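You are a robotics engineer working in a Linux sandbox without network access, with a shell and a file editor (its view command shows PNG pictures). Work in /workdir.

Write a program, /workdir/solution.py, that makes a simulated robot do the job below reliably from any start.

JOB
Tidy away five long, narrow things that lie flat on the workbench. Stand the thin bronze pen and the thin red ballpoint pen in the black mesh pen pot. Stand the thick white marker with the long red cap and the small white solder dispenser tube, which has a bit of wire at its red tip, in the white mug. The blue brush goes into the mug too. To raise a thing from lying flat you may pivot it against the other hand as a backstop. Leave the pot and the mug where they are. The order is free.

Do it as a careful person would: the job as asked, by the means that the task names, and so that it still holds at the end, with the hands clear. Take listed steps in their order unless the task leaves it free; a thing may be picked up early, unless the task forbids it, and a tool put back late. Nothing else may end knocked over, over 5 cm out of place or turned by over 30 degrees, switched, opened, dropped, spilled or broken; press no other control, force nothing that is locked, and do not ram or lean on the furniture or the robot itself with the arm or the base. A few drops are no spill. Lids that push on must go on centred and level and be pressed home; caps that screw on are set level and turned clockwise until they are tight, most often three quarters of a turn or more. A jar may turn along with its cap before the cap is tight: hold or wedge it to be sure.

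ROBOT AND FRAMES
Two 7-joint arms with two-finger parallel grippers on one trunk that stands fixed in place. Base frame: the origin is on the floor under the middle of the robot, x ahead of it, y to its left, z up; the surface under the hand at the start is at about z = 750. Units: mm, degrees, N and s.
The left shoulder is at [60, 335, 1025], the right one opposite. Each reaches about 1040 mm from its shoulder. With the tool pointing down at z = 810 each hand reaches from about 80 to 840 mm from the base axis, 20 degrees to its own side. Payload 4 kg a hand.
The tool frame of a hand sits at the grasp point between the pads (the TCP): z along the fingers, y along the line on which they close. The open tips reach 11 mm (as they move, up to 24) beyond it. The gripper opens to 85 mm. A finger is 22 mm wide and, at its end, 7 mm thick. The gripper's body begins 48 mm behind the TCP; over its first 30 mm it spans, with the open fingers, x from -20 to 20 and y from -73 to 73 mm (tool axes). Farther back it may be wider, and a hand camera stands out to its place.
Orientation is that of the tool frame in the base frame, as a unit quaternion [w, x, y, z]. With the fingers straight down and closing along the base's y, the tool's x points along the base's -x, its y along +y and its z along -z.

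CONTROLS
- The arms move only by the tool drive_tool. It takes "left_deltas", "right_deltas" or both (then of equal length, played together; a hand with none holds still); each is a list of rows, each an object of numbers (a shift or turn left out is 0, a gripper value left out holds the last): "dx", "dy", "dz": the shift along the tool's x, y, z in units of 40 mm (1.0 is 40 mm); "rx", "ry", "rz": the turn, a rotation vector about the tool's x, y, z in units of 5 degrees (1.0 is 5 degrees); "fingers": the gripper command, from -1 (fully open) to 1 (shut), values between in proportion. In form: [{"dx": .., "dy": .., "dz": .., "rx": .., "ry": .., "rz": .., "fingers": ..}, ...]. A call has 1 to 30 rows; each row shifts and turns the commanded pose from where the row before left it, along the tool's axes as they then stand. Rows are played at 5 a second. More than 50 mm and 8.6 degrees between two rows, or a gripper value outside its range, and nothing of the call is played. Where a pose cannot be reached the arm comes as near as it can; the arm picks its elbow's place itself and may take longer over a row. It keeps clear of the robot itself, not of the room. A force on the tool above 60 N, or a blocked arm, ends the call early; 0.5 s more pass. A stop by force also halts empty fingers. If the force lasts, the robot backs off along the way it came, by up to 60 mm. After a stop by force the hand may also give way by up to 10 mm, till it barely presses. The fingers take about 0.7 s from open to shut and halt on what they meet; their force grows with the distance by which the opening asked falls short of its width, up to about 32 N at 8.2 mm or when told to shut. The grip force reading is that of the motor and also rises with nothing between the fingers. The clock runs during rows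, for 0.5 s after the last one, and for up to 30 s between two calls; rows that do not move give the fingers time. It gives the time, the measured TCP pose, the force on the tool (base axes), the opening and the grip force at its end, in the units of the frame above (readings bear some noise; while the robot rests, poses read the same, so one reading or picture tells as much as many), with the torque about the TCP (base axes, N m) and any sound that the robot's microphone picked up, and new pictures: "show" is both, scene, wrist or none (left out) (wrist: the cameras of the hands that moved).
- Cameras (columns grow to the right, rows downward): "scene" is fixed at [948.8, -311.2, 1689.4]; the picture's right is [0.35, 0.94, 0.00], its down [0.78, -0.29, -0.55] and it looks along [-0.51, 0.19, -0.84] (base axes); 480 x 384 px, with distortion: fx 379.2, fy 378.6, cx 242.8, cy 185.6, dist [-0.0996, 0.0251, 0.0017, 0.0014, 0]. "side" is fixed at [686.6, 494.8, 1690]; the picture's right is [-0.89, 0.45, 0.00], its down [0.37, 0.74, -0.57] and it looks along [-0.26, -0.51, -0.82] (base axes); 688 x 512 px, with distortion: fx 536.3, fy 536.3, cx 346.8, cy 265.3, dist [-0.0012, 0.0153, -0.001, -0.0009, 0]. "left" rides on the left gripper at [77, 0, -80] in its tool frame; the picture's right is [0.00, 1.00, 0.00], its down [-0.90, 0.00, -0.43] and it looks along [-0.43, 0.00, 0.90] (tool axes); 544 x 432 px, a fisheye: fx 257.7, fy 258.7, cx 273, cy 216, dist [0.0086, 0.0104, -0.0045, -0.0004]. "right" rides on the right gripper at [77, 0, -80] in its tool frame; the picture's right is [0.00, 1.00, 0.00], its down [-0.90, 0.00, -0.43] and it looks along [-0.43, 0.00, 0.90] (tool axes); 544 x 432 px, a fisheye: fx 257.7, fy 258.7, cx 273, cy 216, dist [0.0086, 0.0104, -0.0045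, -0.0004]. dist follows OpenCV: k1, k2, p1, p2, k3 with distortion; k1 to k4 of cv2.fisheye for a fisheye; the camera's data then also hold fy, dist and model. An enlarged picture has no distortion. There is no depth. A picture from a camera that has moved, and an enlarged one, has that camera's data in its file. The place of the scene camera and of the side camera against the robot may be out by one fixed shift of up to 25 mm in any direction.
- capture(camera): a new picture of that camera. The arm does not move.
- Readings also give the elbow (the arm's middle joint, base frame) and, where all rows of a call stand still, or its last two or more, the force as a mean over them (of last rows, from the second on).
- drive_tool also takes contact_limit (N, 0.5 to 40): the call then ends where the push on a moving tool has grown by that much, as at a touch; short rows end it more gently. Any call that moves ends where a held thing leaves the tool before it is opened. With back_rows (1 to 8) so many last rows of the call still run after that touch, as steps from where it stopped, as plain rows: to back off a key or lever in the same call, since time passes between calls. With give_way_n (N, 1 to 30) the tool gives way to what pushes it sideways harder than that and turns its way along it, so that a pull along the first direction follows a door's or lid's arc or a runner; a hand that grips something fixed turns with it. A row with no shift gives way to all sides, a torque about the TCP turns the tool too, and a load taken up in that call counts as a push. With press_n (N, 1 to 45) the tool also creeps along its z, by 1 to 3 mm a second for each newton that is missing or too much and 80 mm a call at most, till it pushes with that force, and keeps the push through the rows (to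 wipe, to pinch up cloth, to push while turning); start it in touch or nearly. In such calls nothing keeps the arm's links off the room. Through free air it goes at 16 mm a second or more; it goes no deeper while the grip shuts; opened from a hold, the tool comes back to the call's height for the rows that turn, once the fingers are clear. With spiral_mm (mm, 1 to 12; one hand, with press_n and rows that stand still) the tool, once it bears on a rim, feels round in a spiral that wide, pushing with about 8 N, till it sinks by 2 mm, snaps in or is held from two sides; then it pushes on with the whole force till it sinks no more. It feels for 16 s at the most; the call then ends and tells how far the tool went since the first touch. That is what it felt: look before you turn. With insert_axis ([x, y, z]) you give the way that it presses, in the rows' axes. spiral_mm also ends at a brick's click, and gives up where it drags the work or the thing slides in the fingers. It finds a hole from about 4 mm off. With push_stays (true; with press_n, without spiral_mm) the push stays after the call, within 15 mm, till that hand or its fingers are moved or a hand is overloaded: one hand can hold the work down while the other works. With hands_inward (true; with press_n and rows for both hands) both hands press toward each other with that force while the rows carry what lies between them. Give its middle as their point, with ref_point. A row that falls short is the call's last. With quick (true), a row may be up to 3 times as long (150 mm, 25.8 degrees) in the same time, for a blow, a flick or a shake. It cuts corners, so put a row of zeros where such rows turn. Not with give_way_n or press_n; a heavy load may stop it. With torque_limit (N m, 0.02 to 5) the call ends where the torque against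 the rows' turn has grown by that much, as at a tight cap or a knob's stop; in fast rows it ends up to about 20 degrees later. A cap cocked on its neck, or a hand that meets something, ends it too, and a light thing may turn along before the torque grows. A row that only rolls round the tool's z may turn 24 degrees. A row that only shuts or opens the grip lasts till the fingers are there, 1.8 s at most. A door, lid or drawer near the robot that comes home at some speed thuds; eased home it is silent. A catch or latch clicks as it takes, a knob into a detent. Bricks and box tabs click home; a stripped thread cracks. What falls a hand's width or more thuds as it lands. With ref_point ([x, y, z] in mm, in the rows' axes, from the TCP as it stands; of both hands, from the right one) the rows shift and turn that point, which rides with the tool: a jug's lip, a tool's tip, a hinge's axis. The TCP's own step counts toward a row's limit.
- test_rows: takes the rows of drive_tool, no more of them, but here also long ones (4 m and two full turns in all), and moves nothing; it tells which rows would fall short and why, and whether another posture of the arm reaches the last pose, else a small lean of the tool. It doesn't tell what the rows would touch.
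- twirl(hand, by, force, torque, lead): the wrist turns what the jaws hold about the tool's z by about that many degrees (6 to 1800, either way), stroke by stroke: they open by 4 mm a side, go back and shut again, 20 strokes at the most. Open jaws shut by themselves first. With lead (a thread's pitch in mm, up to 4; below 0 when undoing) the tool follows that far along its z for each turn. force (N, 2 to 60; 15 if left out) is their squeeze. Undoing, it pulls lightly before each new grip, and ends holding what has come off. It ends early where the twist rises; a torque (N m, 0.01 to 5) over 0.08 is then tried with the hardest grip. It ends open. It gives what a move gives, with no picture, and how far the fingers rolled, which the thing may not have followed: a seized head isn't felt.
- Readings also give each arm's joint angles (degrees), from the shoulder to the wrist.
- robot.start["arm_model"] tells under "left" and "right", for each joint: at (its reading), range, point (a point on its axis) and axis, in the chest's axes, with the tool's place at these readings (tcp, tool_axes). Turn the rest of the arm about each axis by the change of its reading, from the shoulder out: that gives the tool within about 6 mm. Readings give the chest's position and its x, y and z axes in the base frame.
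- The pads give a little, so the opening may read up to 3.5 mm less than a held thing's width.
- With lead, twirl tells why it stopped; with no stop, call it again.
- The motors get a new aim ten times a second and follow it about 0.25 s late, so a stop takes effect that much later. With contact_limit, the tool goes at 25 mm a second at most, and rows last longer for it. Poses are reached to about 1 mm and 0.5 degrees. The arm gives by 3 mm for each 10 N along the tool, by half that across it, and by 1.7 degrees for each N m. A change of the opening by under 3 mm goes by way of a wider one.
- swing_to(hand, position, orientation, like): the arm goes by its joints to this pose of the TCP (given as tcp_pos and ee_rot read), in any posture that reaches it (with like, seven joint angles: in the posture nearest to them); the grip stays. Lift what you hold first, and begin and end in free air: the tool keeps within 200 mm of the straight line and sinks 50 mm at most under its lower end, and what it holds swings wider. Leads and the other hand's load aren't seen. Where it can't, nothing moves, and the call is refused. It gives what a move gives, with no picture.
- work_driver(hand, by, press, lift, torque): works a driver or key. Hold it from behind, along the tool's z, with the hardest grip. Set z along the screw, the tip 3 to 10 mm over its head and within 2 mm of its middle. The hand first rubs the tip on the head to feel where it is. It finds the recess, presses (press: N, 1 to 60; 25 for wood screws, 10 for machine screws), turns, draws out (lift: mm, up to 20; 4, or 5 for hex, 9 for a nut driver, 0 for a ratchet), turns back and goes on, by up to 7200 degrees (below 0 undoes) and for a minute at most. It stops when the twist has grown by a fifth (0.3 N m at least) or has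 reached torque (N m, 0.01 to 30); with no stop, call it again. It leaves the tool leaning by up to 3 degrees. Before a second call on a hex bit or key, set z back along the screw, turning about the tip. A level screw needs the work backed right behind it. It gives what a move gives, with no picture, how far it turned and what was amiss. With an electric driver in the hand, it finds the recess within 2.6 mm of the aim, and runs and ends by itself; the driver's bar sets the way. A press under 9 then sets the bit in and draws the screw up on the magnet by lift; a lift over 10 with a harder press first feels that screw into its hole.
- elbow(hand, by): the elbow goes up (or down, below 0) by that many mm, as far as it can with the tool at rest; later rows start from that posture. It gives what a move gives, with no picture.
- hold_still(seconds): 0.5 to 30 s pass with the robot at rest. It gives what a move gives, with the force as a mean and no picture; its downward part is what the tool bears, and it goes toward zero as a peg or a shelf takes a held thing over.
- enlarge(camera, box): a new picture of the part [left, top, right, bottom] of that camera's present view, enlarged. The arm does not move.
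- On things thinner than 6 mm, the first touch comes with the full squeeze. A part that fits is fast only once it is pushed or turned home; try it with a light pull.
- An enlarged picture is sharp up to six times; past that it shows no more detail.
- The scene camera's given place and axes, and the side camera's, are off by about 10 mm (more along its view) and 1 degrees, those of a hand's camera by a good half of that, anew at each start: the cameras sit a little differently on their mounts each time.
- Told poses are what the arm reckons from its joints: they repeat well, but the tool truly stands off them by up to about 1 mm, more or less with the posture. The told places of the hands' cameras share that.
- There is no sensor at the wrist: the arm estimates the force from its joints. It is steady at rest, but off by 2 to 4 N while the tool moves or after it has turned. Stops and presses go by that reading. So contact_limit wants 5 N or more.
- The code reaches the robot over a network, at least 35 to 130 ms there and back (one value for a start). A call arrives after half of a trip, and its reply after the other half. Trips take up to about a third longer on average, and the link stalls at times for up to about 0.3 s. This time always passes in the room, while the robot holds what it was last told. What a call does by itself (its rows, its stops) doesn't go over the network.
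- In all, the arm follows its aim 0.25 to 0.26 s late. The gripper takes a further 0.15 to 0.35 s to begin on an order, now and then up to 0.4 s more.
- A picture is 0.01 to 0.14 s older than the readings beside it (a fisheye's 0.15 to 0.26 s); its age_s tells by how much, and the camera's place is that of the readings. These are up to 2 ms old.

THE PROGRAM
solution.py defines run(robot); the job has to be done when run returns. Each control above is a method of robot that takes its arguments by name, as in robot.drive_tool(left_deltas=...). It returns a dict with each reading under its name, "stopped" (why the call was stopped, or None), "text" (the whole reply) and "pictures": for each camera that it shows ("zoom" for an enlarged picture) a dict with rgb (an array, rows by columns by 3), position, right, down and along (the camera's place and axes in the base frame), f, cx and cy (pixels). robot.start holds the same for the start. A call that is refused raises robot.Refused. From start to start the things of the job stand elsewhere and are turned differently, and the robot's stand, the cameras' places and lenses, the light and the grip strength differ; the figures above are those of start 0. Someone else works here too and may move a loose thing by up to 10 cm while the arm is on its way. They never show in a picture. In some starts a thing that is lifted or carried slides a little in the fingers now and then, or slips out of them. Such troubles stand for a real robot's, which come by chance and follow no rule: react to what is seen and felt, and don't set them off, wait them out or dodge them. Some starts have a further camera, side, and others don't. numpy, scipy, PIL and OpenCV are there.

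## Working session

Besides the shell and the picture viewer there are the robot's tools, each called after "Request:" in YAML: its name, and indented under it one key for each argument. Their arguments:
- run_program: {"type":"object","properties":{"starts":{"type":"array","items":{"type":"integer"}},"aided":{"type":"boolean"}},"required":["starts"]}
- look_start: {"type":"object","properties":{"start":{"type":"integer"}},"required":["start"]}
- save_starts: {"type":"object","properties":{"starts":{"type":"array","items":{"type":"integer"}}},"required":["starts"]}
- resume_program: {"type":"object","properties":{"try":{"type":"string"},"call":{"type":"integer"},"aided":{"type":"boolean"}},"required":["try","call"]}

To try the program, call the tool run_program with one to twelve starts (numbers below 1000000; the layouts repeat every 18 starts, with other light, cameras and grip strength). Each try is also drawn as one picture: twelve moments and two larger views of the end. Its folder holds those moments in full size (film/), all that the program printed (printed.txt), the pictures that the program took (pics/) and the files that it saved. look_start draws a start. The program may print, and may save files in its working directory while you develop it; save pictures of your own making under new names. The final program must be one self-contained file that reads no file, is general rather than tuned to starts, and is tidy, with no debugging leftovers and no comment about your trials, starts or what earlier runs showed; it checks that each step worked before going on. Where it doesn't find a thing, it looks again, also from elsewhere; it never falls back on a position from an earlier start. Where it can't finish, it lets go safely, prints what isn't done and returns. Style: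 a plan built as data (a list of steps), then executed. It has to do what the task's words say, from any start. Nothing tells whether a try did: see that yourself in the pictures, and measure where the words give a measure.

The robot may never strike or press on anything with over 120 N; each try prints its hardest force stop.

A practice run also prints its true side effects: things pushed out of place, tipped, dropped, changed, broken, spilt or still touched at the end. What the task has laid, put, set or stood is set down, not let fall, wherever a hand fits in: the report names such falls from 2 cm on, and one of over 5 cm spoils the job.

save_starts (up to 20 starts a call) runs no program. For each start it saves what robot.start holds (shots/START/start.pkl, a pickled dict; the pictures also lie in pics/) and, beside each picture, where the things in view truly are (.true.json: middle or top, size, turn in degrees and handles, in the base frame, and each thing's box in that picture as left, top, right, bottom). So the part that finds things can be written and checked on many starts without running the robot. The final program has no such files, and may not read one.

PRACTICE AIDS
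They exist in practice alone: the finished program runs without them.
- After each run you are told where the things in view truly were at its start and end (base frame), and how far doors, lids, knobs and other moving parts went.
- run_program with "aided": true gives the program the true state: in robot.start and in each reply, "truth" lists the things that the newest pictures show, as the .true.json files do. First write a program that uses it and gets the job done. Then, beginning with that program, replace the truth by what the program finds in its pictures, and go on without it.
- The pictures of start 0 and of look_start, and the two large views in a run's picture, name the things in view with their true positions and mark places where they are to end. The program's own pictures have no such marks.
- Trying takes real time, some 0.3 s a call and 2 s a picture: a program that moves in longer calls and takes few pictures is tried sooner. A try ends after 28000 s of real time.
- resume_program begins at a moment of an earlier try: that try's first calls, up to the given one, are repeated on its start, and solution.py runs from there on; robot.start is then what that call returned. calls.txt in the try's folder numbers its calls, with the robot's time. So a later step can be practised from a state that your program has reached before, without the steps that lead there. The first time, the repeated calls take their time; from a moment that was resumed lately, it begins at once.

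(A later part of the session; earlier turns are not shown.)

```bash
cd /workdir && sed -n 1,520p solution.py
```

```text
"""Stand two pens in the pen pot, and the solder tube, the marker and the brush in the mug.

A lying thing is gripped near one end with the hand leaning back over that end. A quarter turn about
the closing line then brings it upright, and it is lowered into its cup until it stands on the bottom.
Lengths are in mm and angles in degrees, in the base frame.
"""
from copy import copy
from dataclasses import dataclass, replace
from functools import cached_property, lru_cache
from itertools import chain, combinations, islice, product
from operator import itemgetter

import cv2
import numpy as np
from scipy.optimize import least_squares
from scipy.spatial.transform import Rotation

TIDYING = [
    ("stand", "solder tube", "mug"),
    ("stand", "marker", "mug"),
    ("stand", "brush", "mug"),
    ("stand", "red pen", "pot"),
    ("stand", "bronze pen", "pot"),
]
# The second round of tidying only handles what the check has found still lying about.
PLAN = [("survey",), *TIDYING, ("check",), *TIDYING, ("free_hand",), ("park", "left"), ("park", "right")]


@dataclass(frozen=True)
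class Kind:
    """A long thing as it lies. Places on it are measured from its middle, positive toward its head."""
    name: str
    length: float
    width: float
    height: float   # of its axis over the bench, when it lies
    grips: tuple    # places to hold it for standing it up, best first; the nearer end goes on top
    body: tuple     # the stretch where it can be held for laying it elsewhere
    evident: tuple  # the likeness from which it counts as seen: from afar, and from close by
    parts: tuple    # (from, to, width, colour)
    slope: float = 0.0  # how its head rises, when it lies
    clip: float = -np.inf   # up to this place a thin clip makes a grip unsure
    ends: tuple = ()    # the ways up in which it can stand on the bench by itself; 1 is head up
    stances: tuple = ((0, 0), (8, 0), (8, 8))   # ways to let it go: lean away from the wrist, height over the cup's floor

    @property
    def open_width(self):
        return self.width + 18

    @property
    def release_width(self):
        return self.width + 7

    @property
    def tops(self):
        """For each of the grips, 1 if the head goes on top and -1 if the tail does."""
        return [1 if place > np.mean(self.body) else -1 for place in self.grips]

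    @property
    def places(self):
        return np.linspace(-0.49, 0.49, 21) * self.length

    @property
    def radii(self):
        """The radius at each of the places; beyond the coloured parts are only tips and wire."""
        radii = np.full(len(self.places), 2.5)
        for first, last, width, _ in self.parts:
            radii[(self.places >= first - 2) & (self.places <= last + 2)] = width / 2
        return radii

    @property
    def marks(self):
        """Where to look at it: place, width, colour and number of the part; -1 and -2 are beyond its ends."""
        rows = [(place, width, colour, number) for number, (first, last, width, colour) in enumerate(self.parts)
                for place in np.linspace(first + 1, last - 1, 2 + (last - first) // 6)]
        for step in (7, 13, 19):
            rows += [(self.parts[0][0] - step, self.width, self.parts[0][3], -1),
                     (self.parts[-1][1] + step, self.width, self.parts[-1][3], -2)]
        return [np.array(column) for column in zip(*rows)]


# In the order in which they are looked for: what is easily told apart comes first.
KINDS = {kind.name: kind for kind in (
    Kind("marker", 135, 18, 9, (38, -38, 46, -46, 28, -28), (-67, 67), (0.3, 0.3),
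         ((-67, -58, 16, "red"), (-58, 19, 16, "white"), (21, 67, 18, "red")), ends=(1, -1)),
    Kind("brush", 142, 14, 10, (44, -42, -50, 52, -32), (-70, 60), (0.45, 0.5),
         ((-70, -15, 13, "blue"), (-15, 26, 8, "blue"), (26, 70, 12, "blue")), slope=6.5),
    Kind("solder tube", 125, 16, 8, (7, 2), (-62, 20), (0.44, 0.3),
         ((-62, -24, 16, "white"), (-24, 13, 16, "white"), (13, 20, 11, "red")), ends=(1,),
         stances=((8, 0), (14, 0), (14, 5), (14, 10))),
    Kind("red pen", 142, 10, 5, (36, 44, 27), (-60, 56), (0.36, 0.26),
         ((-62, -22, 10, "red"), (-22, 18, 10, "red"), (18, 52, 10, "black")), clip=-19),
    Kind("bronze pen", 130, 10, 5, (32, -32, 40, -24, 24), (-56, 56), (0.38, 0.22),
         ((-62, -20, 10, "bronze"), (-20, 20, 10, "bronze"), (20, 62, 10, "bronze"))))}

# The brush may also lie on its side or on its back.
ROLLED = [replace(KINDS["brush"], width=10, height=6.5, slope=0, grips=(-42, 42), body=(-70, 70), evident=(0.43, 0.3),
                  parts=((-70, -15, 8, "blue"), (-15, 26, 6, "blue"), (26, 70, 5, "blue"))),
          replace(KINDS["brush"], height=4, slope=0, evident=(0.4, 0.3),
                  parts=((-70, -15, 13, "blue"), (-15, 28, 8, "blue"), (32, 66, 12, "bristle")))]


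@dataclass(frozen=True)
class CupKind:
    outer: float
    inner: float
    floor: float    # heights over the bench
    rim: float
    handle: float   # how far a handle reaches from the axis
    colour: str
    mesh: bool
    evident: float  # the likeness from which it counts as seen
    filled: float   # the same for a thing that stands in it


CUPS = {"mug": CupKind(39, 35, 9, 98, 78, "white", False, 0.28, 0.13),
        "pot": CupKind(40, 37, 4, 97, 0, "dark", True, 0.45, 0.25)}

# Each colour as ramps over a pixel's tones: the tone, the value at which it fails and the one at which it passes.
COLOURS = {
    "red": [("red", 0.05, 0.35), ("yellow", 0.08, -0.08)],
    "blue": [("red", -0.25, -0.45), ("yellow", -0.38, -0.55), ("light", -2.0, -1.5)],
    "white": [("warm", -0.1, -0.27), ("warm", -1.0, -0.7), ("red", 0.15, 0), ("light", -1.6, -0.7)],
    "dark": [("light", -0.1, -0.5), ("red", 0.3, 0.15), ("warm", -1.1, -0.8)],
    "black": [("light", -0.45, -0.95), ("red", 0.4, 0.15), ("warm", -1.3, -0.9)],
    "bristle": [("warm", -0.5, -0.3), ("red", 0.15, 0), ("light", 0.1, -0.15)],
    "bronze": [("warm", -0.15, 0.05), ("yellow", -0.14, -0.02), ("red", 0.6, 0.4), ("light", 0.15, -0.15)]}

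BENCH = 750.0
CRUISE = 1010.0     # a TCP this high passes over everything on the near part of the bench
TIP = 24.4          # how far the nearly shut finger tips reach beyond the TCP
CAMERA = np.array([77.0, 0.0, -80.0])   # in the tool frame
UP = np.array([0.0, 0.0, 1.0])
HOVER = 105 * UP    # from a grip on the bench to where the hand comes down from
APPROACH = 150 * UP  # the same for a thing's place in its cup
SIDE = {"left": 1, "right": -1}

# Rounds of views over the bench, the second for looking again: x, y, azimuth and tilt of the hand.
TOURS = [
    {"right": [(400, -170, 90, 10), (600, -380, 20, 22), (560, -120, 0, 15)],
     "left": [(370, 190, -80, 8), (390, 450, -40, 2), (590, 370, 40, 4), (570, 110, -10, 12)]},
    {"right": [(400, -360, 30, 10), (580, -300, -50, 12), (380, -40, 10, 15)],
     "left": [(400, 340, 30, 12), (520, 260, -60, 8), (380, 140, -10, 15)]},
]


class Trouble(Exception):
    """A step did not work as planned."""


# ---------------------------------------------------------------- geometry

def heading(azimuth):
    angle = np.radians(azimuth)
    return np.stack([np.cos(angle), np.sin(angle), np.zeros_like(angle)], axis=-1)


def azimuth_of(v):
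    return float(np.degrees(np.arctan2(v[1], v[0])))


def wrap(angle):
    return (angle + 180) % 360 - 180


def unit(v):
    return v / np.linalg.norm(v, axis=-1, keepdims=True)


def level(v):
    return v * [1, 1, 0]


@dataclass(frozen=True)
class Pose:
    """A tool pose whose closing line is level. The hand camera is on the side `azimuth`; a positive
    tilt swings the fingers from straight down toward that side."""
    p: np.ndarray
    azimuth: float
    tilt: float

    @property
    def axes(self):
        d, t = heading(self.azimuth), np.radians(self.tilt)
        return np.column_stack([np.cos(t) * d + np.sin(t) * UP, [d[1], -d[0], 0], np.sin(t) * d - np.cos(t) * UP])

    def shifted(self, by):
        return replace(self, p=self.p + by)

    def at_height(self, z):
        return self.shifted((z - self.p[2]) * UP)

    def placed(self, local, point):
        """The same orientation, with the tool's point `local` at `point`."""
        return replace(self, p=point - self.axes @ local)

    def to_base(self, local):
        return self.p + local @ self.axes.T

    def to_tool(self, point):
        return (point - self.p) @ self.axes


def between(a, b, share):
    return Pose(a.p + (b.p - a.p) * share, a.azimuth + (b.azimuth - a.azimuth) * share, a.tilt + (b.tilt - a.tilt) * share)


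def path_through(poses, step=30.0, turn=6.0):
    """Even steps along straight legs through the poses, without the first."""
    path = []
    for a, b in zip(poses, poses[1:]):
        angle = np.hypot(b.azimuth - a.azimuth, b.tilt - a.tilt)
        count = int(np.ceil(max(np.linalg.norm(b.p - a.p) / step, angle / turn, 1e-6)))
        path += [between(a, b, number / count) for number in range(1, count + 1)]
    return path


@dataclass(frozen=True)
class Thing:
    """A long thing, or with rows of centres and axes many guesses at it."""
    kind: Kind
    centre: np.ndarray
    axis: np.ndarray    # toward its head

    @property
    def name(self):
        return self.kind.name

    @property
    def is_upright(self):
        return abs(self.axis[2]) > 0.9

    def at(self, places):
        return self.centre + np.multiply.outer(places, self.axis)

    @property
    def spine(self):
        return self.at(self.kind.places)

    def moved(self, x, y, turn):
        """The thing after it has been shifted and turned on the bench."""
        axis = self.axis * UP + np.hypot(*self.axis[:2]) * heading(azimuth_of(self.axis) + turn)
        return Thing(self.kind, self.centre + np.stack([x, y, 0 * x], axis=-1), axis)

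    def slipped(self, grip, along, turn):
        """The held thing, in the tool frame, after it has slid along itself and turned about the place `grip`."""
        angle = np.radians(turn)[..., None]
        axis = np.cos(angle) * self.axis + np.sin(angle) * np.cross([0, 1, 0], self.axis)
        return Thing(self.kind, self.at(grip) + axis * (along - grip)[..., None], axis)


def lying(kind, x, y, azimuth):
    centre = np.stack(np.broadcast_arrays(x, y, BENCH + kind.height), axis=-1)
    return Thing(kind, centre, unit(heading(azimuth) + np.tan(np.radians(kind.slope)) * UP))


# ---------------------------------------------------------------- the robot's shape and reach

class Arm:
    """Kinematics of one arm. Joint angles are in degrees."""

    def __init__(self, start, hand):
        model = start["arm_model"][hand]
        origin, chest = np.array(start["chest position"]), np.array(start["chest axes"])
        self.side = SIDE[hand]
        self.zero, self.limits = np.array(model["at"]), np.array(model["range"])
        self.points, self.axes = origin + np.array(model["point"]) @ chest, unit(np.array(model["axis"]) @ chest)
        self.tcp = origin + np.array(model["tcp"]) @ chest
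        self.tool = Rotation.from_matrix((np.array(model["tool_axes"]) @ chest).T).as_matrix()
        self.skew = np.array([np.cross(np.eye(3), axis) for axis in self.axes])
        self.shoulder, self.wrist = self.points[1], (self.points[5] - self.tcp) @ self.tool
        self.span = np.linalg.norm(np.diff(self.points[1::2], axis=0), axis=1).sum()

    def forward(self, q):
        """TCP, tool axes, and a point and the axis of each joint."""
        angle = np.radians(q - self.zero)[:, None, None]
        turns = np.eye(3) + np.sin(angle) * self.skew + (1 - np.cos(angle)) * self.skew @ self.skew
        turn, shift, points, axes = np.eye(3), np.zeros(3), np.empty((7, 3)), np.empty((7, 3))
        for i in range(7):
            points[i], axes[i] = turn @ self.points[i] + shift, turn @ self.axes[i]
            turn = turn @ turns[i]
            shift = points[i] - turn @ self.points[i]
        return turn @ self.tcp + shift, turn @ self.tool, points, axes

    def inverse(self, q, pose):
        """The joints that reach a nearby pose by the least motion, as the arm's own controller does."""
        goal = pose.axes
        for _ in range(12):
            p, tool, points, axes = self.forward(q)
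            turn = goal @ tool.T
            error = np.r_[(pose.p - p) / 1000, (turn - turn.T)[[2, 0, 1], [1, 2, 0]] / 2]
            if np.abs(error).max() < 3e-4:
                return q
            jacobian = np.vstack([np.cross(axes, (p - points) / 1000).T, axes.T])
            step = np.degrees(jacobian.T @ np.linalg.solve(jacobian @ jacobian.T + 1e-5 * np.eye(6), error))
            q = q + step * min(1, 15 / np.abs(step).max())
        return None

    def room(self, q):
        """Degrees left to the nearest joint limit or to a straight elbow; less where the elbow is low or far to a side."""
        _, y, z = self.forward(q)[2][3] * [1, self.side, 1]
        return min((q - self.limits[:, 0]).min(), (self.limits[:, 1] - q).min(), q[3] - 12,
                   (z - BENCH - 300) / 8, (y - 25) / 8, (750 - y) / 12)

    def follow(self, q, path, margin=4.0):
        """The joints at the end of a path; None if it can't be followed with that much room, or what it has at the start."""
        margin = min(margin, self.room(q) - 0.5)
        for pose in path:
            before, q = q, self.inverse(q, pose)
            if q is None or np.abs(q - before).max() > 25 or self.room(q) < margin:
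                return None
        return q

    def postures(self, pose, near=None):
        """Elbow-up postures that reach a pose, the most comfortable first."""
        if np.linalg.norm(pose.to_base(self.wrist) - self.shoulder) > self.span:
            return []
        yaw = azimuth_of(pose.p - self.shoulder) * self.axes[0, 2]
        found = []
        for swivel, lap in product((0, -40, 40), (0, -360, 360)):
            q = np.array([yaw + 0.95 * swivel, 30, swivel, 90, 0, 60, 0])
            p, tool = self.forward(q)[:2]
            first = azimuth_of(tool[:, 0])
            spin = wrap(pose.azimuth - first) + lap
            if abs(spin) > 235:
                continue
            for step in path_through([Pose(p, first, 0), Pose(pose.p, first + spin, pose.tilt)], 80, 20):
                q = self.inverse(q, step)
                if q is None:
                    break
            if q is not None and self.room(q) > 4:
                found.append(q)
        return sorted(found, key=lambda q: -min(self.room(q), 20) + (0 if near is None else np.abs(q - near).max() / 15))


def hand_boxes(opening):
    """One half of the hand as boxes in the tool frame, the finger first: the ranges of x, y and z."""
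    y = opening / 2
    return [
        (-11, 11, y, y + 7.5, -14, TIP), (-7, 7, y + 7.5, y + 14, -14, 18), (-14, 14, y, y + 23, -33, -16),
        (-14, 14, y + 23, y + 29, -33, -20),
        (-20, 20, y, y + 12, -48, -18), (-14, 14, y + 12, y + 38, -46, -33), (-14, 14, 30, min(y + 47, 70), -58, -46),
        (-14, 14, 40, 68, -80, -58), (-20, 20, 0, 42, -103, -48), (-53, -30, 0, 17, -121, -85),
        (62, 97, 0, 15, -117, -84), (38, 77, 0, 45, -165, -139),
    ]


def box_points(box, step):
    return np.array(list(product(*[np.linspace(a, b, 2 + int((b - a) // step)) for a, b in zip(box[::2], box[1::2])])))


@lru_cache(maxsize=None)
def hand_points(opening):
    """Points all over the gripper and the wrist, in the tool frame."""
    parts = [box_points(box, 12) for box in hand_boxes(opening)]
    parts.append(np.array([(38 if z > -260 else 50) * heading(a) + z * UP
                           for a in range(0, 181, 20) for z in range(-103, -350, -16)]))
    half = np.vstack(parts)
    return np.vstack([half, half * [1, -1, 1]])


def gaps(points, rings):
    """Distance, up to 40, from each point to the nearest of some upright rings: x, y, inner and outer radius, top."""
    result = np.full(len(points), 40.0)
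    low = points[:, 2] < rings[:, 4].max() + 40
    if low.any():
        points = points[low]
        reach = rings[:, 3:4] + 40
        rings = rings[(rings[:, 4] > points[:, 2].min() - 40) & (rings[:, :2] > points[:, :2].min(0) - reach).all(1)
                      & (rings[:, :2] < points[:, :2].max(0) + reach).all(1)]
        radius = np.sqrt((points[:, :1] - rings[:, 0]) ** 2 + (points[:, 1:2] - rings[:, 1]) ** 2)
        beside, over = np.maximum(radius - rings[:, 3], rings[:, 2] - radius), points[:, 2:] - rings[:, 4]
        apart = np.where((beside > 0) & (over > 0), np.sqrt(beside ** 2 + over ** 2), np.maximum(beside, over))
        result[low] = apart.min(axis=1, initial=40.0)
    return result


def gap(points, rings):
    return float(gaps(points, rings).min())


# ---------------------------------------------------------------- seeing

def ramp(x, zero, one):
    return np.clip((x - zero) / (one - zero), 0, 1)


def disc(radius):
    return cv2.getStructuringElement(cv2.MORPH_ELLIPSE, (2 * radius + 1, 2 * radius + 1))


def passes_for(colour, tones):
    """From 0 to 1, how well tones pass for a colour."""
    light, red, yellow = np.moveaxis(tones, -1, 0)
    named = {"light": light, "red": red, "yellow": yellow, "warm": red + yellow}
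    return np.prod([ramp(named[tone], zero, one) for tone, zero, one in COLOURS[colour]], axis=0)


def wood_colour(rgb):
    """The logarithm of the bench's colour in a picture, against which other colours are judged."""
    colours = np.log(rgb[::3, ::3].reshape(-1, 3) + 6.0)
    red, green, blue = colours.T
    wooden = (abs(red - green - 0.18) < 0.16) & (abs(green - blue - 0.33) < 0.25) & (green > np.log(90))
    return np.median(colours[wooden], axis=0) if wooden.mean() > 0.04 else np.log([225.0, 200.0, 167.0])


class View:
    """A hand camera's picture. `mount` corrects the camera's told place: a shift and a turn in its own axes."""

    def __init__(self, picture, mount):
        self.picture, self.mount, self.rgb = picture, mount, picture["rgb"]
        axes = np.array([picture[key] for key in ("right", "down", "along")])
        self.position = picture["position"] + mount[:3] @ axes
        self.axes = Rotation.from_rotvec(mount[3:], degrees=True).as_matrix() @ axes
        self.focal = np.array([picture["f"], picture.get("fy", picture["f"])])
        self.middle = np.array([picture["cx"], picture["cy"]])
        self.lens = np.r_[picture["dist"][::-1], 1] if "dist" in picture else None

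    def project(self, points):
        local = (points - self.position) @ self.axes.T
        if self.lens is None:
            return self.middle + self.focal * local[..., :2] / np.maximum(local[..., 2:], 1)
        off = np.hypot(local[..., :1], local[..., 1:2]) + 1e-9
        angle = np.arctan2(off, local[..., 2:])
        return self.middle + self.focal * local[..., :2] * (angle * np.polyval(self.lens, angle ** 2) / off)

    def on_bench(self, pixels):
        spread = (pixels - self.middle) / self.focal
        angle = off = np.linalg.norm(spread, axis=-1, keepdims=True)
        for _ in range(4):
            angle = off / np.polyval(self.lens, angle ** 2)
        ray = np.concatenate([spread / off * np.sin(angle), np.cos(angle)], axis=-1) @ self.axes
        return self.position + ray * (BENCH - self.position[2]) / ray[..., 2:]

    def showing(self, centres, radii):
        """A mask of where these balls show."""
        mask, sight = np.zeros(self.rgb.shape[:2], np.uint8), centres - self.position
        for pixel, radius, ahead in zip(self.project(centres), radii * self.focal[0] / np.linalg.norm(sight, axis=1), sight @ self.axes[2]):
            if ahead > 0:
                cv2.circle(mask, tuple(np.int32(pixel.round())), round(radius), 1, -1)
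        return mask

    def without(self, thing):
        """The same view, blind where a thing shows."""
        view = copy(self)
        view.visible = self.visible * (1 - self.showing(thing.spine, thing.kind.radii + 1))
        return view

    @cached_property
    def visible(self):
        """1 where neither the fingers nor the lens's dark corners are in the way."""
        rows, columns = np.indices(self.rgb.shape[:2])
        if self.lens is None:
            return np.ones(rows.shape, np.float32)
        mask = np.float32(np.hypot(columns - self.middle[0], rows - self.middle[1]) < 1.04 * self.focal[0])
        for box, mirror in product(hand_boxes(self.picture["opening"])[:-3], (1, -1)):
            pixels = self.project(self.from_tool(box_points(box, 15) * [1, mirror, 1]))
            cv2.fillConvexPoly(mask, cv2.convexHull(pixels.astype(np.int32)), 0)
        return mask

    def from_tool(self, points):
        return self.picture["tcp"] + points @ self.picture["tool"].T

    def sample(self, image, points):
        """An image's values where the points show in it; 0 outside."""
        pixels = self.project(points).astype(np.float32).reshape(1, -1, 2)
        values = [cv2.remap(image, pixels[:, i:i + 30000], None, cv2.INTER_LINEAR)[0] for i in range(0, pixels.shape[1], 30000)]
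        return np.concatenate(values).reshape(points.shape[:-1] + image.shape[2:])

    @cached_property
    def tones(self):
        """Lightness, redness and yellowness relative to the wood."""
        smooth = cv2.GaussianBlur(self.rgb.astype(np.float32), None, 0.6 if self.lens is not None else 1.5)
        red, green, blue = np.moveaxis(np.log(smooth + 6) - wood_colour(self.rgb), 2, 0)
        return np.dstack([green, red - green, green - blue]).astype(np.float32)

    def shade(self, colour, points):
        """From 0 to 1, how well a colour shows at the points."""
        return passes_for(colour, self.sample(self.tones, points)) * self.sample(self.visible, points)

    def bare(self, shadowed):
        """Masks of the bare wood and of the bare dark mat. Where `shadowed` is set, faint marks are taken for shadows."""
        light, red, yellow = np.moveaxis(self.tones, 2, 0)
        around = (cv2.medianBlur(np.uint8(np.clip(128 + 100 * self.tones, 0, 255)), 21) - 127.5) / 100
        lighter, redder, yellower = np.moveaxis(cv2.GaussianBlur(self.tones - around, None, 0.7), 2, 0)
        wood = (light > -0.75) & (abs(red) < 0.2) & (yellow < 0.35) & (red + yellow > -0.3 - 1.2 * np.maximum(light, 0))
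        even = (lighter > -0.2) & (redder + yellower + 0.7 * lighter > -0.085)
        wood = cv2.morphologyEx(wood & (even | shadowed), cv2.MORPH_OPEN, disc(2))
        _, blots, sizes, _ = cv2.connectedComponentsWithStats(1 - wood)
        mat = (light < -1.2) & (red + yellow < -0.9) & (abs(light - cv2.blur(light, (7, 7))) < 0.25)
        mat = cv2.dilate(cv2.morphologyEx(np.uint8(mat), cv2.MORPH_OPEN, disc(9)), disc(7))
        return wood | (sizes[:, cv2.CC_STAT_AREA] < 6)[blots], mat


def bench_grid(corner, size, step):
    x, y = np.meshgrid(*[np.arange(0, length, step) + start for start, length in zip(corner, size)])
    return np.dstack([x, y, np.full(x.shape, BENCH)])


def calibrate(views):
    """The mount correction with which the bench's grain falls on the same places in all of a camera's views."""
    step, corner = 1.5, np.mean([view.position[:2] for view in views], axis=0) - 450
    grid, mount = bench_grid(corner, (900, 900), step), np.zeros(6)
    usable = [(view.sample(cv2.erode(view.visible, np.ones((21, 21)), borderValue=0), grid) > 0.9)
              & (np.linalg.norm(level(grid - view.position), axis=2) < 420) for view in views]

    def grain(view):
        grey = np.log(view.sample(view.rgb.mean(axis=2), grid) + 10)
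        detail = cv2.GaussianBlur(grey, None, 1) - cv2.GaussianBlur(grey, None, 6)
        return np.clip(128 + 50 * detail / (np.sqrt(cv2.GaussianBlur(detail ** 2, None, 8)) + 0.01), 0, 255).astype(np.uint8)

    def misfit(mount):
        moved = [View(view.picture, mount) for view in views]
        return np.concatenate([(moved[i].on_bench(a) - moved[j].on_bench(b))[:, :2].ravel() for i, j, a, b in pairs]
                              + [mount / [15, 15, 15, 2, 2, 2]])

    for levels, slack in ((3, 2.0), (1, 0.5)):
        moved, pairs = [View(view.picture, mount) for view in views], []
        images = [grain(view) for view in moved]
        for i, j in combinations(range(len(views)), 2):
            spots = cv2.goodFeaturesToTrack(images[i], 250, 0.02, 12, mask=np.uint8(usable[i] & usable[j]), blockSize=9)
```

Request:
run_program:
  starts: [132,133,134,135,136,137,138,139,140,141,142,143]

```text
start 132: the program ran to its end; ended at 567 s after 305 calls; force stops 0; side effects: none; picture: runs/021_start132/film.png
truly, at the start (base frame, mm): bronze pen middle [713.0, -430.0, 755.0], turned -43.0 degrees; pen pot middle [456.0, 55.0, 799.0], turned 87.0 degrees; pen middle [357.0, 125.0, 755.0], turned 111.0 degrees; antistatic brush middle [597.0, 103.0, 756.0], turned 92.0 degrees; mug middle [446.0, -138.0, 799.0], turned -99.0 degrees; marker pen middle [363.0, 331.0, 759.0], turned 74.0 degrees; solder wire dispenser middle [498.0, 140.0, 758.0], turned -90.0 degrees; leather desk pad middle [524.0, -138.0, 751.0], turned -179.0 degrees; blue hook-up wire middle [513.0, -284.0, 782.0]; red hook-up wire middle [518.0, -286.0, 784.0]; black hook-up wire middle [520.0, -287.0, 781.0]; debug adapter middle [566.0, -213.0, 766.0],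 turned 180.0 degrees; orange hook-up wire middle [525.0, -288.0, 778.0]; black test probe middle [460.0, -267.0, 756.0], turned -85.0 degrees; ribbon cable middle [564.0, -237.0, 766.0], turned to -0.0 degrees (shut 0.0, open 80.0); teal hook-up wire middle [528.0, -289.0, 775.0]
truly, at the end (base frame, mm): bronze pen middle [458.0, 39.0, 815.0], turned -28.0 degrees; pen pot middle [456.0, 54.0, 799.0], turned 87.0 degrees; pen middle [444.0, 35.0, 821.0], turned -120.0 degrees; antistatic brush middle [428.0, -124.0, 818.0], turned -132.0 degrees; mug middle [446.0, -138.0, 799.0], turned -99.0 degrees; marker pen middle [449.0, -130.0, 821.0], turned -129.0 degrees; solder wire dispenser middle [433.0, -135.0, 819.0], turned 154.0 degrees; probe needle seven middle [417.0, -491.0, 789.0], slid to -0.0 (shut 0.0, open 12.0); probe needle six middle [433.0, -495.0, 790.0], slid to -0.0 (shut 0.0, open 12.0); red test lead middle [402.0, -626.0, 759.0]; probe needle five middle [441.0, -494.0, 789.0], slid to -0.0 (shut 0.0, open 12.0); probe needle three middle [470.0, -506.0, 790.0], slid to 0.0 (shut 0.0, open 4.0); needle post seven middle [431.0, -454.0, 787.0], turned to 0.0 degrees (shut 0.0, open 25.0); test lead clip middle [486.0, -515.0, 797.0], turned 176.0 degrees; needle post six middle [445.0, -455.0, 787.0], turned to 0.0 degrees (shut 0.0, open 25.0); probe needle two middle [488.0, -506.0, 790.0], slid to 0.0 (shut 0.0, open 4.0)
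truly, parts that move: ribbon cable turns from 0 (shut) to 80 (open) degrees: -0 at the start, -0.2 to -0 on the way, -0 at the end; needle post one turns from 0 (shut) to 9 (open) degrees: 0 at the start, 0 to 0 on the way, 0 at the end; ribbon cable turns from 0 (shut) to 80 (open) degrees: 0.1 at the start, 0.1 to 0.2 on the way, 0.2 at the end; ribbon cable turns from 0 (shut) to 80 (open) degrees: -0.1 at the start, -0.1 to -0.1 on the way, -0.1 at the end; ribbon cable turns from 0 (shut) to 80 (open) degrees: -0.2 at the start, -0.2 to -0.2 on the way, -0.2 at the end; ribbon cable turns from 0 (shut) to 80 (open) degrees: -0 at the start, -0 to -0 on the way, -0 at the end; ribbon cable turns from 0 (shut) to 80 (open) degrees: -0 at the start, -0 to -0 on the way, -0 at the end; ribbon cable turns from 0 (shut) to 80 (open) degrees: 0 at the start, 0 to 0 on the way, 0 at the end
Done: the marker stands in the mug.
Done: the brush stands in the mug.
Done: the solder tube stands in the mug.
Done: the red pen stands in the pot.
Done: the bronze pen stands in the pot.

start 133: the program ran to its end; ended at 1017 s after 544 calls; force stops 0; side effects: none; picture: runs/021_start133/film.png
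truly, at the start (base frame, mm): bronze pen middle [663.0, -430.0, 755.0], turned -43.0 degrees; pen pot middle [390.0, 59.0, 799.0], turned 36.0 degrees; pen middle [300.0, 106.0, 755.0], turned -98.0 degrees; antistatic brush middle [535.0, 468.0, 756.0], turned 77.0 degrees; mug middle [450.0, -79.0, 799.0], turned -174.0 degrees; marker pen middle [350.0, 282.0, 759.0], turned -136.0 degrees; solder wire dispenser middle [448.0, 140.0, 758.0], turned -90.0 degrees; leather desk pad middle [474.0, -138.0, 751.0], turned -179.0 degrees; debug adapter middle [516.0, -213.0, 766.0], turned 180.0 degrees; red hook-up wire middle [468.0, -286.0, 784.0]; blue hook-up wire middle [463.0, -284.0, 782.0]; black hook-up wire middle [470.0, -287.0, 781.0]; ribbon cable middle [514.0, -254.0, 768.0], turned to 0.0 degrees (shut 0.0, open 80.0); orange hook-up wire middle [475.0, -288.0, 778.0]; teal hook-up wire middle [478.0, -289.0, 775.0]; ribbon cable middle [522.0, -276.0, 772.0], turned to 0.0 degrees (shut 0.0, open 80.0)
truly, at the end (base frame, mm): bronze pen middle [695.0, -49.0, 755.0], turned 136.0 degrees; pen pot middle [391.0, 57.0, 799.0], turned 36.0 degrees; pen middle [706.0, -38.0, 772.0], turned -136.0 degrees; antistatic brush middle [462.0, -99.0, 818.0], turned -62.0 degrees; mug middle [450.0, -79.0, 799.0], turned -174.0 degrees; marker pen middle [487.0, -77.0, 826.0], turned 10.0 degrees; solder wire dispenser middle [469.0, -79.0, 822.0], turned 171.0 degrees; probe needle seven middle [367.0, -491.0, 789.0], slid to -0.0 (shut 0.0, open 12.0); probe needle six middle [383.0, -495.0, 790.0], slid to -0.0 (shut 0.0, open 12.0); probe needle five middle [391.0, -494.0, 789.0], slid to -0.0 (shut 0.0, open 12.0); red test lead middle [352.0,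 -626.0, 759.0]; test lead clip middle [436.0, -515.0, 797.0], turned 176.0 degrees; probe needle three middle [420.0, -506.0, 790.0], slid to 0.0 (shut 0.0, open 4.0); needle post seven middle [381.0, -454.0, 787.0], turned to 0.0 degrees (shut 0.0, open 25.0); needle post six middle [395.0, -455.0, 787.0], turned to 0.0 degrees (shut 0.0, open 25.0); needle post five middle [409.0, -456.0, 787.0], turned to 0.0 degrees (shut 0.0, open 25.0)
truly, parts that move: ribbon cable turns from 0 (shut) to 80 (open) degrees: 0 at the start, 0 to 0 on the way, 0 at the end; ribbon cable turns from 0 (shut) to 80 (open) degrees: 0 at the start, 0 to 0 on the way, 0 at the end; ribbon cable turns from 0 (shut) to 80 (open) degrees: -0.2 at the start, -0.2 to -0.2 on the way, -0.2 at the end; ribbon cable turns from 0 (shut) to 80 (open) degrees: 0.1 at the start, 0.1 to 0.2 on the way, 0.2 at the end; ribbon cable turns from 0 (shut) to 80 (open) degrees: -0.1 at the start, -0.1 to -0.1 on the way, -0.1 at the end; ribbon cable turns from 0 (shut) to 80 (open) degrees: -0 at the start, -0 to -0 on the way, -0 at the end; ribbon cable turns from 0 (shut) to 80 (open) degrees: -0 at the start, -0 to -0 on the way, -0 at the end; probe needle four slides from 0 (shut) to 12 (open) mm: 0 at the start, 0 to 0 on the way, 0 at the end
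Trying again: the red pen is not where it was
Trying again: the left hand did not get there: stopped in row 9 (left hand): the held thing left the tool; the commanded pose is now the measured one
Trying again: there is no way into the pot for the bronze pen
The step ('stand', 'bronze pen', 'pot') broke off: the bronze pen was not found
The step ('stand', 'bronze pen', 'pot') broke off: the bronze pen was not found
Done: the marker stands in the mug.
Done: the brush stands in the mug.
Done: the solder tube stands in the mug.
Not sure: the red pen was let go in the pot, but could not be seen there.
Not done: the bronze pen is not put away.

start 134: the program ran to its end; ended at 562 s after 310 calls; force stops 0; side effects: none; picture: runs/021_start134/film.png
truly, at the start (base frame, mm): bronze pen middle [713.0, -430.0, 755.0], turned -43.0 degrees; pen pot middle [498.0, 21.0, 799.0], turned 6.0 degrees; pen middle [375.0, 60.0, 755.0], turned -90.0 degrees; antistatic brush middle [536.0, 460.0, 756.0], turned 20.0 degrees; mug middle [439.0, -144.0, 799.0], turned -21.0 degrees; marker pen middle [393.0, 341.0, 759.0], turned 43.0 degrees; solder wire dispenser middle [498.0, 140.0, 758.0], turned -90.0 degrees; soldering iron cord middle [721.0, 262.0, 757.0]; cartridge fuse middle [645.0, 100.0, 753.0], turned -11.0 degrees; leather desk pad middle [524.0, -138.0, 751.0], turned -179.0 degrees; blue hook-up wire middle [513.0, -284.0, 782.0]; red test probe middle [431.0, -280.0, 756.0], turned -87.0 degrees; red hook-up wire middle [518.0, -286.0, 784.0]; black test probe middle [460.0, -267.0, 756.0], turned -85.0 degrees
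truly, at the end (base frame, mm): bronze pen middle [498.0, 20.0, 811.0], turned 40.0 degrees; pen pot middle [498.0, 21.0, 799.0], turned 6.0 degrees; pen middle [489.0, 31.0, 816.0], turned 119.0 degrees; antistatic brush middle [400.0, -142.0, 818.0], turned -128.0 degrees; mug middle [439.0, -144.0, 799.0], turned -21.0 degrees; marker pen middle [422.0, -148.0, 821.0], turned -126.0 degrees; solder wire dispenser middle [405.0, -153.0, 820.0], turned 156.0 degrees; probe needle seven middle [417.0, -491.0, 789.0], slid to -0.0 (shut 0.0, open 12.0); probe needle six middle [433.0, -495.0, 790.0], slid to -0.0 (shut 0.0, open 12.0); red test lead middle [402.0, -626.0, 759.0]; probe needle five middle [441.0, -494.0, 789.0], slid to -0.0 (shut 0.0, open 12.0); probe needle three middle [470.0, -506.0, 790.0], slid to 0.0 (shut 0.0, open 4.0); needle post seven middle [431.0, -454.0, 787.0], turned to 0.0 degrees (shut 0.0, open 25.0); test lead clip middle [486.0, -515.0, 797.0], turned 176.0 degrees; needle post six middle [445.0, -455.0, 787.0], turned to 0.0 degrees (shut 0.0, open 25.0); probe needle two middle [488.0, -506.0, 790.0], slid to 0.0 (shut 0.0, open 4.0)
truly, parts that move: needle post one turns from 0 (shut) to 9 (open) degrees: 0 at the start, 0 to 0 on the way, 0 at the end; ribbon cable turns from 0 (shut) to 80 (open) degrees: 0.1 at the start, 0.1 to 0.2 on the way, 0.2 at the end; ribbon cable turns from 0 (shut) to 80 (open) degrees: -0.1 at the start, -0.1 to -0.1 on the way, -0.1 at the end; ribbon cable turns from 0 (shut) to 80 (open) degrees: -0.2 at the start, -0.2 to -0.2 on the way, -0.2 at the end; ribbon cable turns from 0 (shut) to 80 (open) degrees: -0 at the start, -0 to -0 on the way, -0 at the end; ribbon cable turns from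 0 (shut) to 80 (open) degrees: -0 at the start, -0 to -0 on the way, -0 at the end; ribbon cable turns from 0 (shut) to 80 (open) degrees: 0 at the start, 0 to 0 on the way, 0 at the end; ribbon cable turns from 0 (shut) to 80 (open) degrees: 0 at the start, 0 to 0 on the way, 0 at the end
Done: the marker stands in the mug.
Done: the brush stands in the mug.
Done: the solder tube stands in the mug.
Done: the red pen stands in the pot.
Done: the bronze pen stands in the pot.

start 135: the program ran to its end; ended at 654 s after 358 calls; force stops 0; side effects: none; picture: runs/021_start135/film.png
truly, at the start (base frame, mm): bronze pen middle [714.0, -480.0, 755.0], turned -43.0 degrees; pen pot middle [712.0, -118.0, 799.0], turned -96.0 degrees; pen middle [387.0, -39.0, 755.0], turned -8.0 degrees; antistatic brush middle [568.0, 366.0, 756.0], turned 37.0 degrees; mug middle [493.0, -175.0, 799.0], turned 175.0 degrees; marker pen middle [440.0, 194.0, 759.0], turned 73.0 degrees; solder wire dispenser middle [498.0, 90.0, 758.0], turned -90.0 degrees; red hook-up wire middle [518.0, -336.0, 784.0]; blue hook-up wire middle [513.0, -333.0, 782.0]; black hook-up wire middle [520.0, -336.0, 781.0]; orange hook-up wire middle [525.0, -338.0, 778.0]; teal hook-up wire middle [528.0, -339.0, 775.0]; ribbon cable middle [564.0, -287.0, 766.0], turned to -0.0 degrees (shut 0.0, open 80.0); debug adapter middle [566.0, -262.0, 766.0], turned -180.0 degrees; ribbon cable middle [564.0, -304.0, 768.0], turned to 0.0 degrees (shut 0.0, open 80.0); ribbon cable middle [572.0, -326.0, 772.0], turned to 0.0 degrees (shut 0.0, open 80.0)
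truly, at the end (base frame, mm): bronze pen middle [723.0, -117.0, 813.0], turned 94.0 degrees; pen pot middle [713.0, -118.0, 799.0], turned -96.0 degrees; pen middle [728.0, -132.0, 820.0], turned -34.0 degrees; antistatic brush middle [519.0, -197.0, 825.0], turned 57.0 degrees; mug middle [493.0, -175.0, 799.0], turned 175.0 degrees; marker pen middle [504.0, -182.0, 820.0], turned -115.0 degrees; solder wire dispenser middle [513.0, -200.0, 819.0], turned -136.0 degrees; probe needle seven middle [418.0, -541.0, 789.0], slid to -0.0 (shut 0.0, open 12.0); probe needle six middle [433.0, -545.0, 790.0], slid to -0.0 (shut 0.0, open 12.0); probe needle five middle [442.0, -544.0, 789.0], slid to -0.0 (shut 0.0, open 12.0); needle post seven middle [431.0, -504.0, 787.0], turned to 0.0 degrees (shut 0.0, open 25.0); needle post six middle [445.0, -505.0, 787.0], turned to 0.0 degrees (shut 0.0, open 25.0); probe needle three middle [470.0, -556.0, 790.0], slid to 0.0 (shut 0.0, open 4.0); test lead clip middle [486.0, -564.0, 797.0], turned 176.0 degrees; red test lead middle [402.0, -675.0, 759.0]; needle post five middle [459.0, -505.0, 787.0], turned to 0.0 degrees (shut 0.0, open 25.0)
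truly, parts that move: ribbon cable turns from 0 (shut) to 80 (open) degrees: -0 at the start, -0 to -0 on the way, 0 at the end; ribbon cable turns from 0 (shut) to 80 (open) degrees: 0 at the start, 0 to 0 on the way, 0 at the end; ribbon cable turns from 0 (shut) to 80 (open) degrees: 0 at the start, 0 to 0 on the way, 0 at the end; ribbon cable turns from 0 (shut) to 80 (open) degrees: 0.1 at the start, 0.1 to 0.2 on the way, 0.2 at the end; ribbon cable turns from 0 (shut) to 80 (open) degrees: -0.1 at the start, -0.1 to -0.1 on the way, -0.1 at the end; ribbon cable turns from 0 (shut) to 80 (open) degrees: -0 at the start, -0 to -0 on the way, -0 at the end; ribbon cable turns from 0 (shut) to 80 (open) degrees: -0.2 at the start, -0.2 to -0.2 on the way, -0.2 at the end; probe needle seven slides from 0 (shut) to 12 (open) mm: -0 at the start, -0 to -0 on the way, -0 at the end
Trying again: the marker is not where it was
Done: the marker stands in the mug.
Done: the brush stands in the mug.
Done: the solder tube stands in the mug.
Done: the red pen stands in the pot.
Done: the bronze pen stands in the pot.

start 136: the program ran to its end; ended at 665 s after 344 calls; force stops 0; side effects: none; picture: runs/021_start136/film.png
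truly, at the start (base frame, mm): bronze pen middle [763.0, -430.0, 755.0], turned -43.0 degrees; pen pot middle [559.0, 53.0, 799.0], turned -43.0 degrees; pen middle [425.0, 60.0, 755.0], turned -90.0 degrees; antistatic brush middle [617.0, 469.0, 756.0], turned 113.0 degrees; mug middle [516.0, -136.0, 799.0], turned -65.0 degrees; marker pen middle [420.0, 326.0, 759.0], turned 93.0 degrees; solder wire dispenser middle [548.0, 140.0, 758.0], turned -90.0 degrees; leather desk pad middle [574.0, -138.0, 751.0], turned -179.0 degrees; blue hook-up wire middle [563.0, -284.0, 782.0]; red hook-up wire middle [568.0, -286.0, 784.0]; black test probe middle [510.0, -267.0, 756.0], turned -85.0 degrees; black hook-up wire middle [570.0, -287.0, 781.0]; red test probe middle [481.0, -280.0, 756.0], turned -87.0 degrees; debug adapter middle [616.0, -213.0, 766.0], turned 180.0 degrees; orange hook-up wire middle [575.0, -288.0, 778.0]; ribbon cable middle [614.0, -237.0, 766.0], turned to -0.0 degrees (shut 0.0, open 80.0)
truly, at the end (base frame, mm): bronze pen middle [563.0, 53.0, 809.0], turned -69.0 degrees; pen pot middle [560.0, 54.0, 799.0], turned -44.0 degrees; pen middle [578.0, 52.0, 815.0], turned -76.0 degrees; antistatic brush middle [487.0, -130.0, 818.0], turned -106.0 degrees; mug middle [516.0, -136.0, 799.0], turned -65.0 degrees; marker pen middle [507.0, -125.0, 822.0], turned -118.0 degrees; solder wire dispenser middle [497.0, -140.0, 819.0], turned 170.0 degrees; probe needle seven middle [467.0, -491.0, 789.0], slid to -0.0 (shut 0.0, open 12.0); red test lead middle [452.0, -626.0, 759.0]; probe needle six middle [483.0, -495.0, 790.0], slid to -0.0 (shut 0.0, open 12.0); space key middle [315.0, -792.0, 763.0], slid to -0.0 (shut 0.0,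 open 2.0); probe needle five middle [491.0, -494.0, 789.0], slid to -0.0 (shut 0.0, open 12.0); altgr key middle [259.0, -800.0, 763.0], slid to -0.0 (shut 0.0, open 2.0); menu key middle [240.0, -802.0, 763.0], slid to -0.0 (shut 0.0, open 2.0); alt key middle [374.0, -784.0, 763.0], slid to -0.0 (shut 0.0, open 2.0); n key middle [304.0, -814.0, 765.0], slid to -0.0 (shut 0.0, open 2.0)
truly, parts that move: ribbon cable turns from 0 (shut) to 80 (open) degrees: -0 at the start, -0 to -0 on the way, 0 at the end; needle post one turns from 0 (shut) to 9 (open) degrees: 0 at the start, 0 to 0 on the way, 0 at the end; needle post two turns from 0 (shut) to 25 (open) degrees: 0 at the start, 0 to 0 on the way, 0 at the end; needle post three turns from 0 (shut) to 25 (open) degrees: 0 at the start, 0 to 0 on the way, 0 at the end; probe needle four slides from 0 (shut) to 12 (open) mm: 0 at the start, 0 to 0 on the way, 0 at the end; ribbon cable turns from 0 (shut) to 80 (open) degrees: -0 at the start, -0 to -0 on the way, 0 at the end; ribbon cable turns from 0 (shut) to 80 (open) degrees: 0 at the start, 0 to 0 on the way, 0 at the end; needle post seven turns from 0 (shut) to 25 (open) degrees: 0 at the start, 0 to 0 on the way, 0 at the end
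Done: the marker stands in the mug.
Done: the brush stands in the mug.
Not sure: the solder tube was let go in the mug, but could not be seen there.
Done: the red pen stands in the pot.
Done: the bronze pen stands in the pot.

start 137: the program ran to its end; ended at 823 s after 428 calls; force stops 0; side effects: none; picture: runs/021_start137/film.png
truly, at the start (base frame, mm): bronze pen middle [714.0, -430.0, 755.0], turned -43.0 degrees; pen pot middle [478.0, 51.0, 799.0], turned 78.0 degrees; pen middle [342.0, 16.0, 755.0], turned -81.0 degrees; antistatic brush middle [531.0, 322.0, 756.0], turned 2.0 degrees; mug middle [436.0, -110.0, 799.0], turned -106.0 degrees; marker pen middle [383.0, 256.0, 759.0], turned -114.0 degrees; solder wire dispenser middle [498.0, 140.0, 758.0], turned -90.0 degrees; red hook-up wire middle [518.0, -286.0, 784.0]; blue hook-up wire middle [513.0, -283.0, 782.0]; black hook-up wire middle [520.0, -286.0, 781.0]; orange hook-up wire middle [525.0, -288.0, 778.0]; black test probe middle [460.0, -267.0, 756.0], turned -85.0 degrees; teal hook-up wire middle [528.0, -289.0, 775.0]; red test probe middle [431.0, -280.0, 756.0], turned -87.0 degrees; leather desk pad middle [525.0, -138.0, 751.0], turned -179.0 degrees; debug adapter middle [566.0, -212.0, 766.0], turned -180.0 degrees
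truly, at the end (base frame, mm): bronze pen middle [533.0, 43.0, 809.0], turned 149.0 degrees; pen pot middle [533.0, 48.0, 799.0], turned 77.0 degrees; pen middle [513.0, 54.0, 821.0], turned 174.0 degrees; antistatic brush middle [450.0, -105.0, 829.0], turned 39.0 degrees; mug middle [436.0, -110.0, 799.0], turned -106.0 degrees; marker pen middle [449.0, -98.0, 820.0], turned -5.0 degrees; solder wire dispenser middle [461.0, -85.0, 819.0], turned 6.0 degrees; probe needle seven middle [418.0, -491.0, 789.0], slid to -0.0 (shut 0.0, open 12.0); probe needle six middle [433.0, -495.0, 790.0], slid to -0.0 (shut 0.0, open 12.0); red test lead middle [402.0, -625.0, 759.0]; probe needle five middle [442.0, -494.0, 789.0], slid to -0.0 (shut 0.0, open 12.0); probe needle three middle [470.0, -506.0, 790.0], slid to 0.0 (shut 0.0, open 4.0); needle post seven middle [431.0, -454.0, 787.0], turned to 0.0 degrees (shut 0.0, open 25.0); test lead clip middle [486.0, -514.0, 797.0], turned 176.0 degrees; needle post six middle [445.0, -455.0, 787.0], turned to 0.0 degrees (shut 0.0, open 25.0); probe needle two middle [488.0, -506.0, 790.0], slid to 0.0 (shut 0.0, open 4.0)
truly, parts that move: needle post one turns from 0 (shut) to 9 (open) degrees: 0 at the start, 0 to 0 on the way, 0 at the end; ribbon cable turns from 0 (shut) to 80 (open) degrees: 0.1 at the start, 0.1 to 0.2 on the way, 0.2 at the end; ribbon cable turns from 0 (shut) to 80 (open) degrees: -0.1 at the start, -0.1 to -0.1 on the way, -0.1 at the end; ribbon cable turns from 0 (shut) to 80 (open) degrees: -0.2 at the start, -0.2 to -0.2 on the way, -0.2 at the end; ribbon cable turns from 0 (shut) to 80 (open) degrees: -0 at the start, -0 to -0 on the way, -0 at the end; ribbon cable turns from 0 (shut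) to 80 (open) degrees: -0 at the start, -0 to -0 on the way, -0 at the end; ribbon cable turns from 0 (shut) to 80 (open) degrees: 0 at the start, 0 to 0 on the way, 0 at the end; ribbon cable turns from 0 (shut) to 80 (open) degrees: 0 at the start, 0 to 0 on the way, 0 at the end
Trying again: the solder tube is not in the fingers
Trying again: the pot is not where it was
Done: the marker stands in the mug.
Done: the brush stands in the mug.
Done: the solder tube stands in the mug.
Done: the red pen stands in the pot.
Done: the bronze pen stands in the pot.

start 138: the program ran to its end; ended at 783 s after 428 calls; force stops 0; side effects: none; picture: runs/021_start138/film.png
truly, at the start (base frame, mm): bronze pen middle [763.0, -430.0, 755.0], turned -43.0 degrees; pen pot middle [576.0, 51.0, 799.0], turned -38.0 degrees; pen middle [425.0, 38.0, 755.0], turned 131.0 degrees; antistatic brush middle [523.0, 446.0, 756.0], turned -117.0 degrees; mug middle [652.0, -77.0, 799.0], turned 16.0 degrees; marker pen middle [440.0, 230.0, 759.0], turned -90.0 degrees; solder wire dispenser middle [548.0, 140.0, 758.0], turned -90.0 degrees; red test probe middle [481.0, -280.0, 756.0], turned -87.0 degrees; leather desk pad middle [574.0, -138.0, 751.0], turned -179.0 degrees; black test probe middle [510.0, -267.0, 756.0], turned -85.0 degrees
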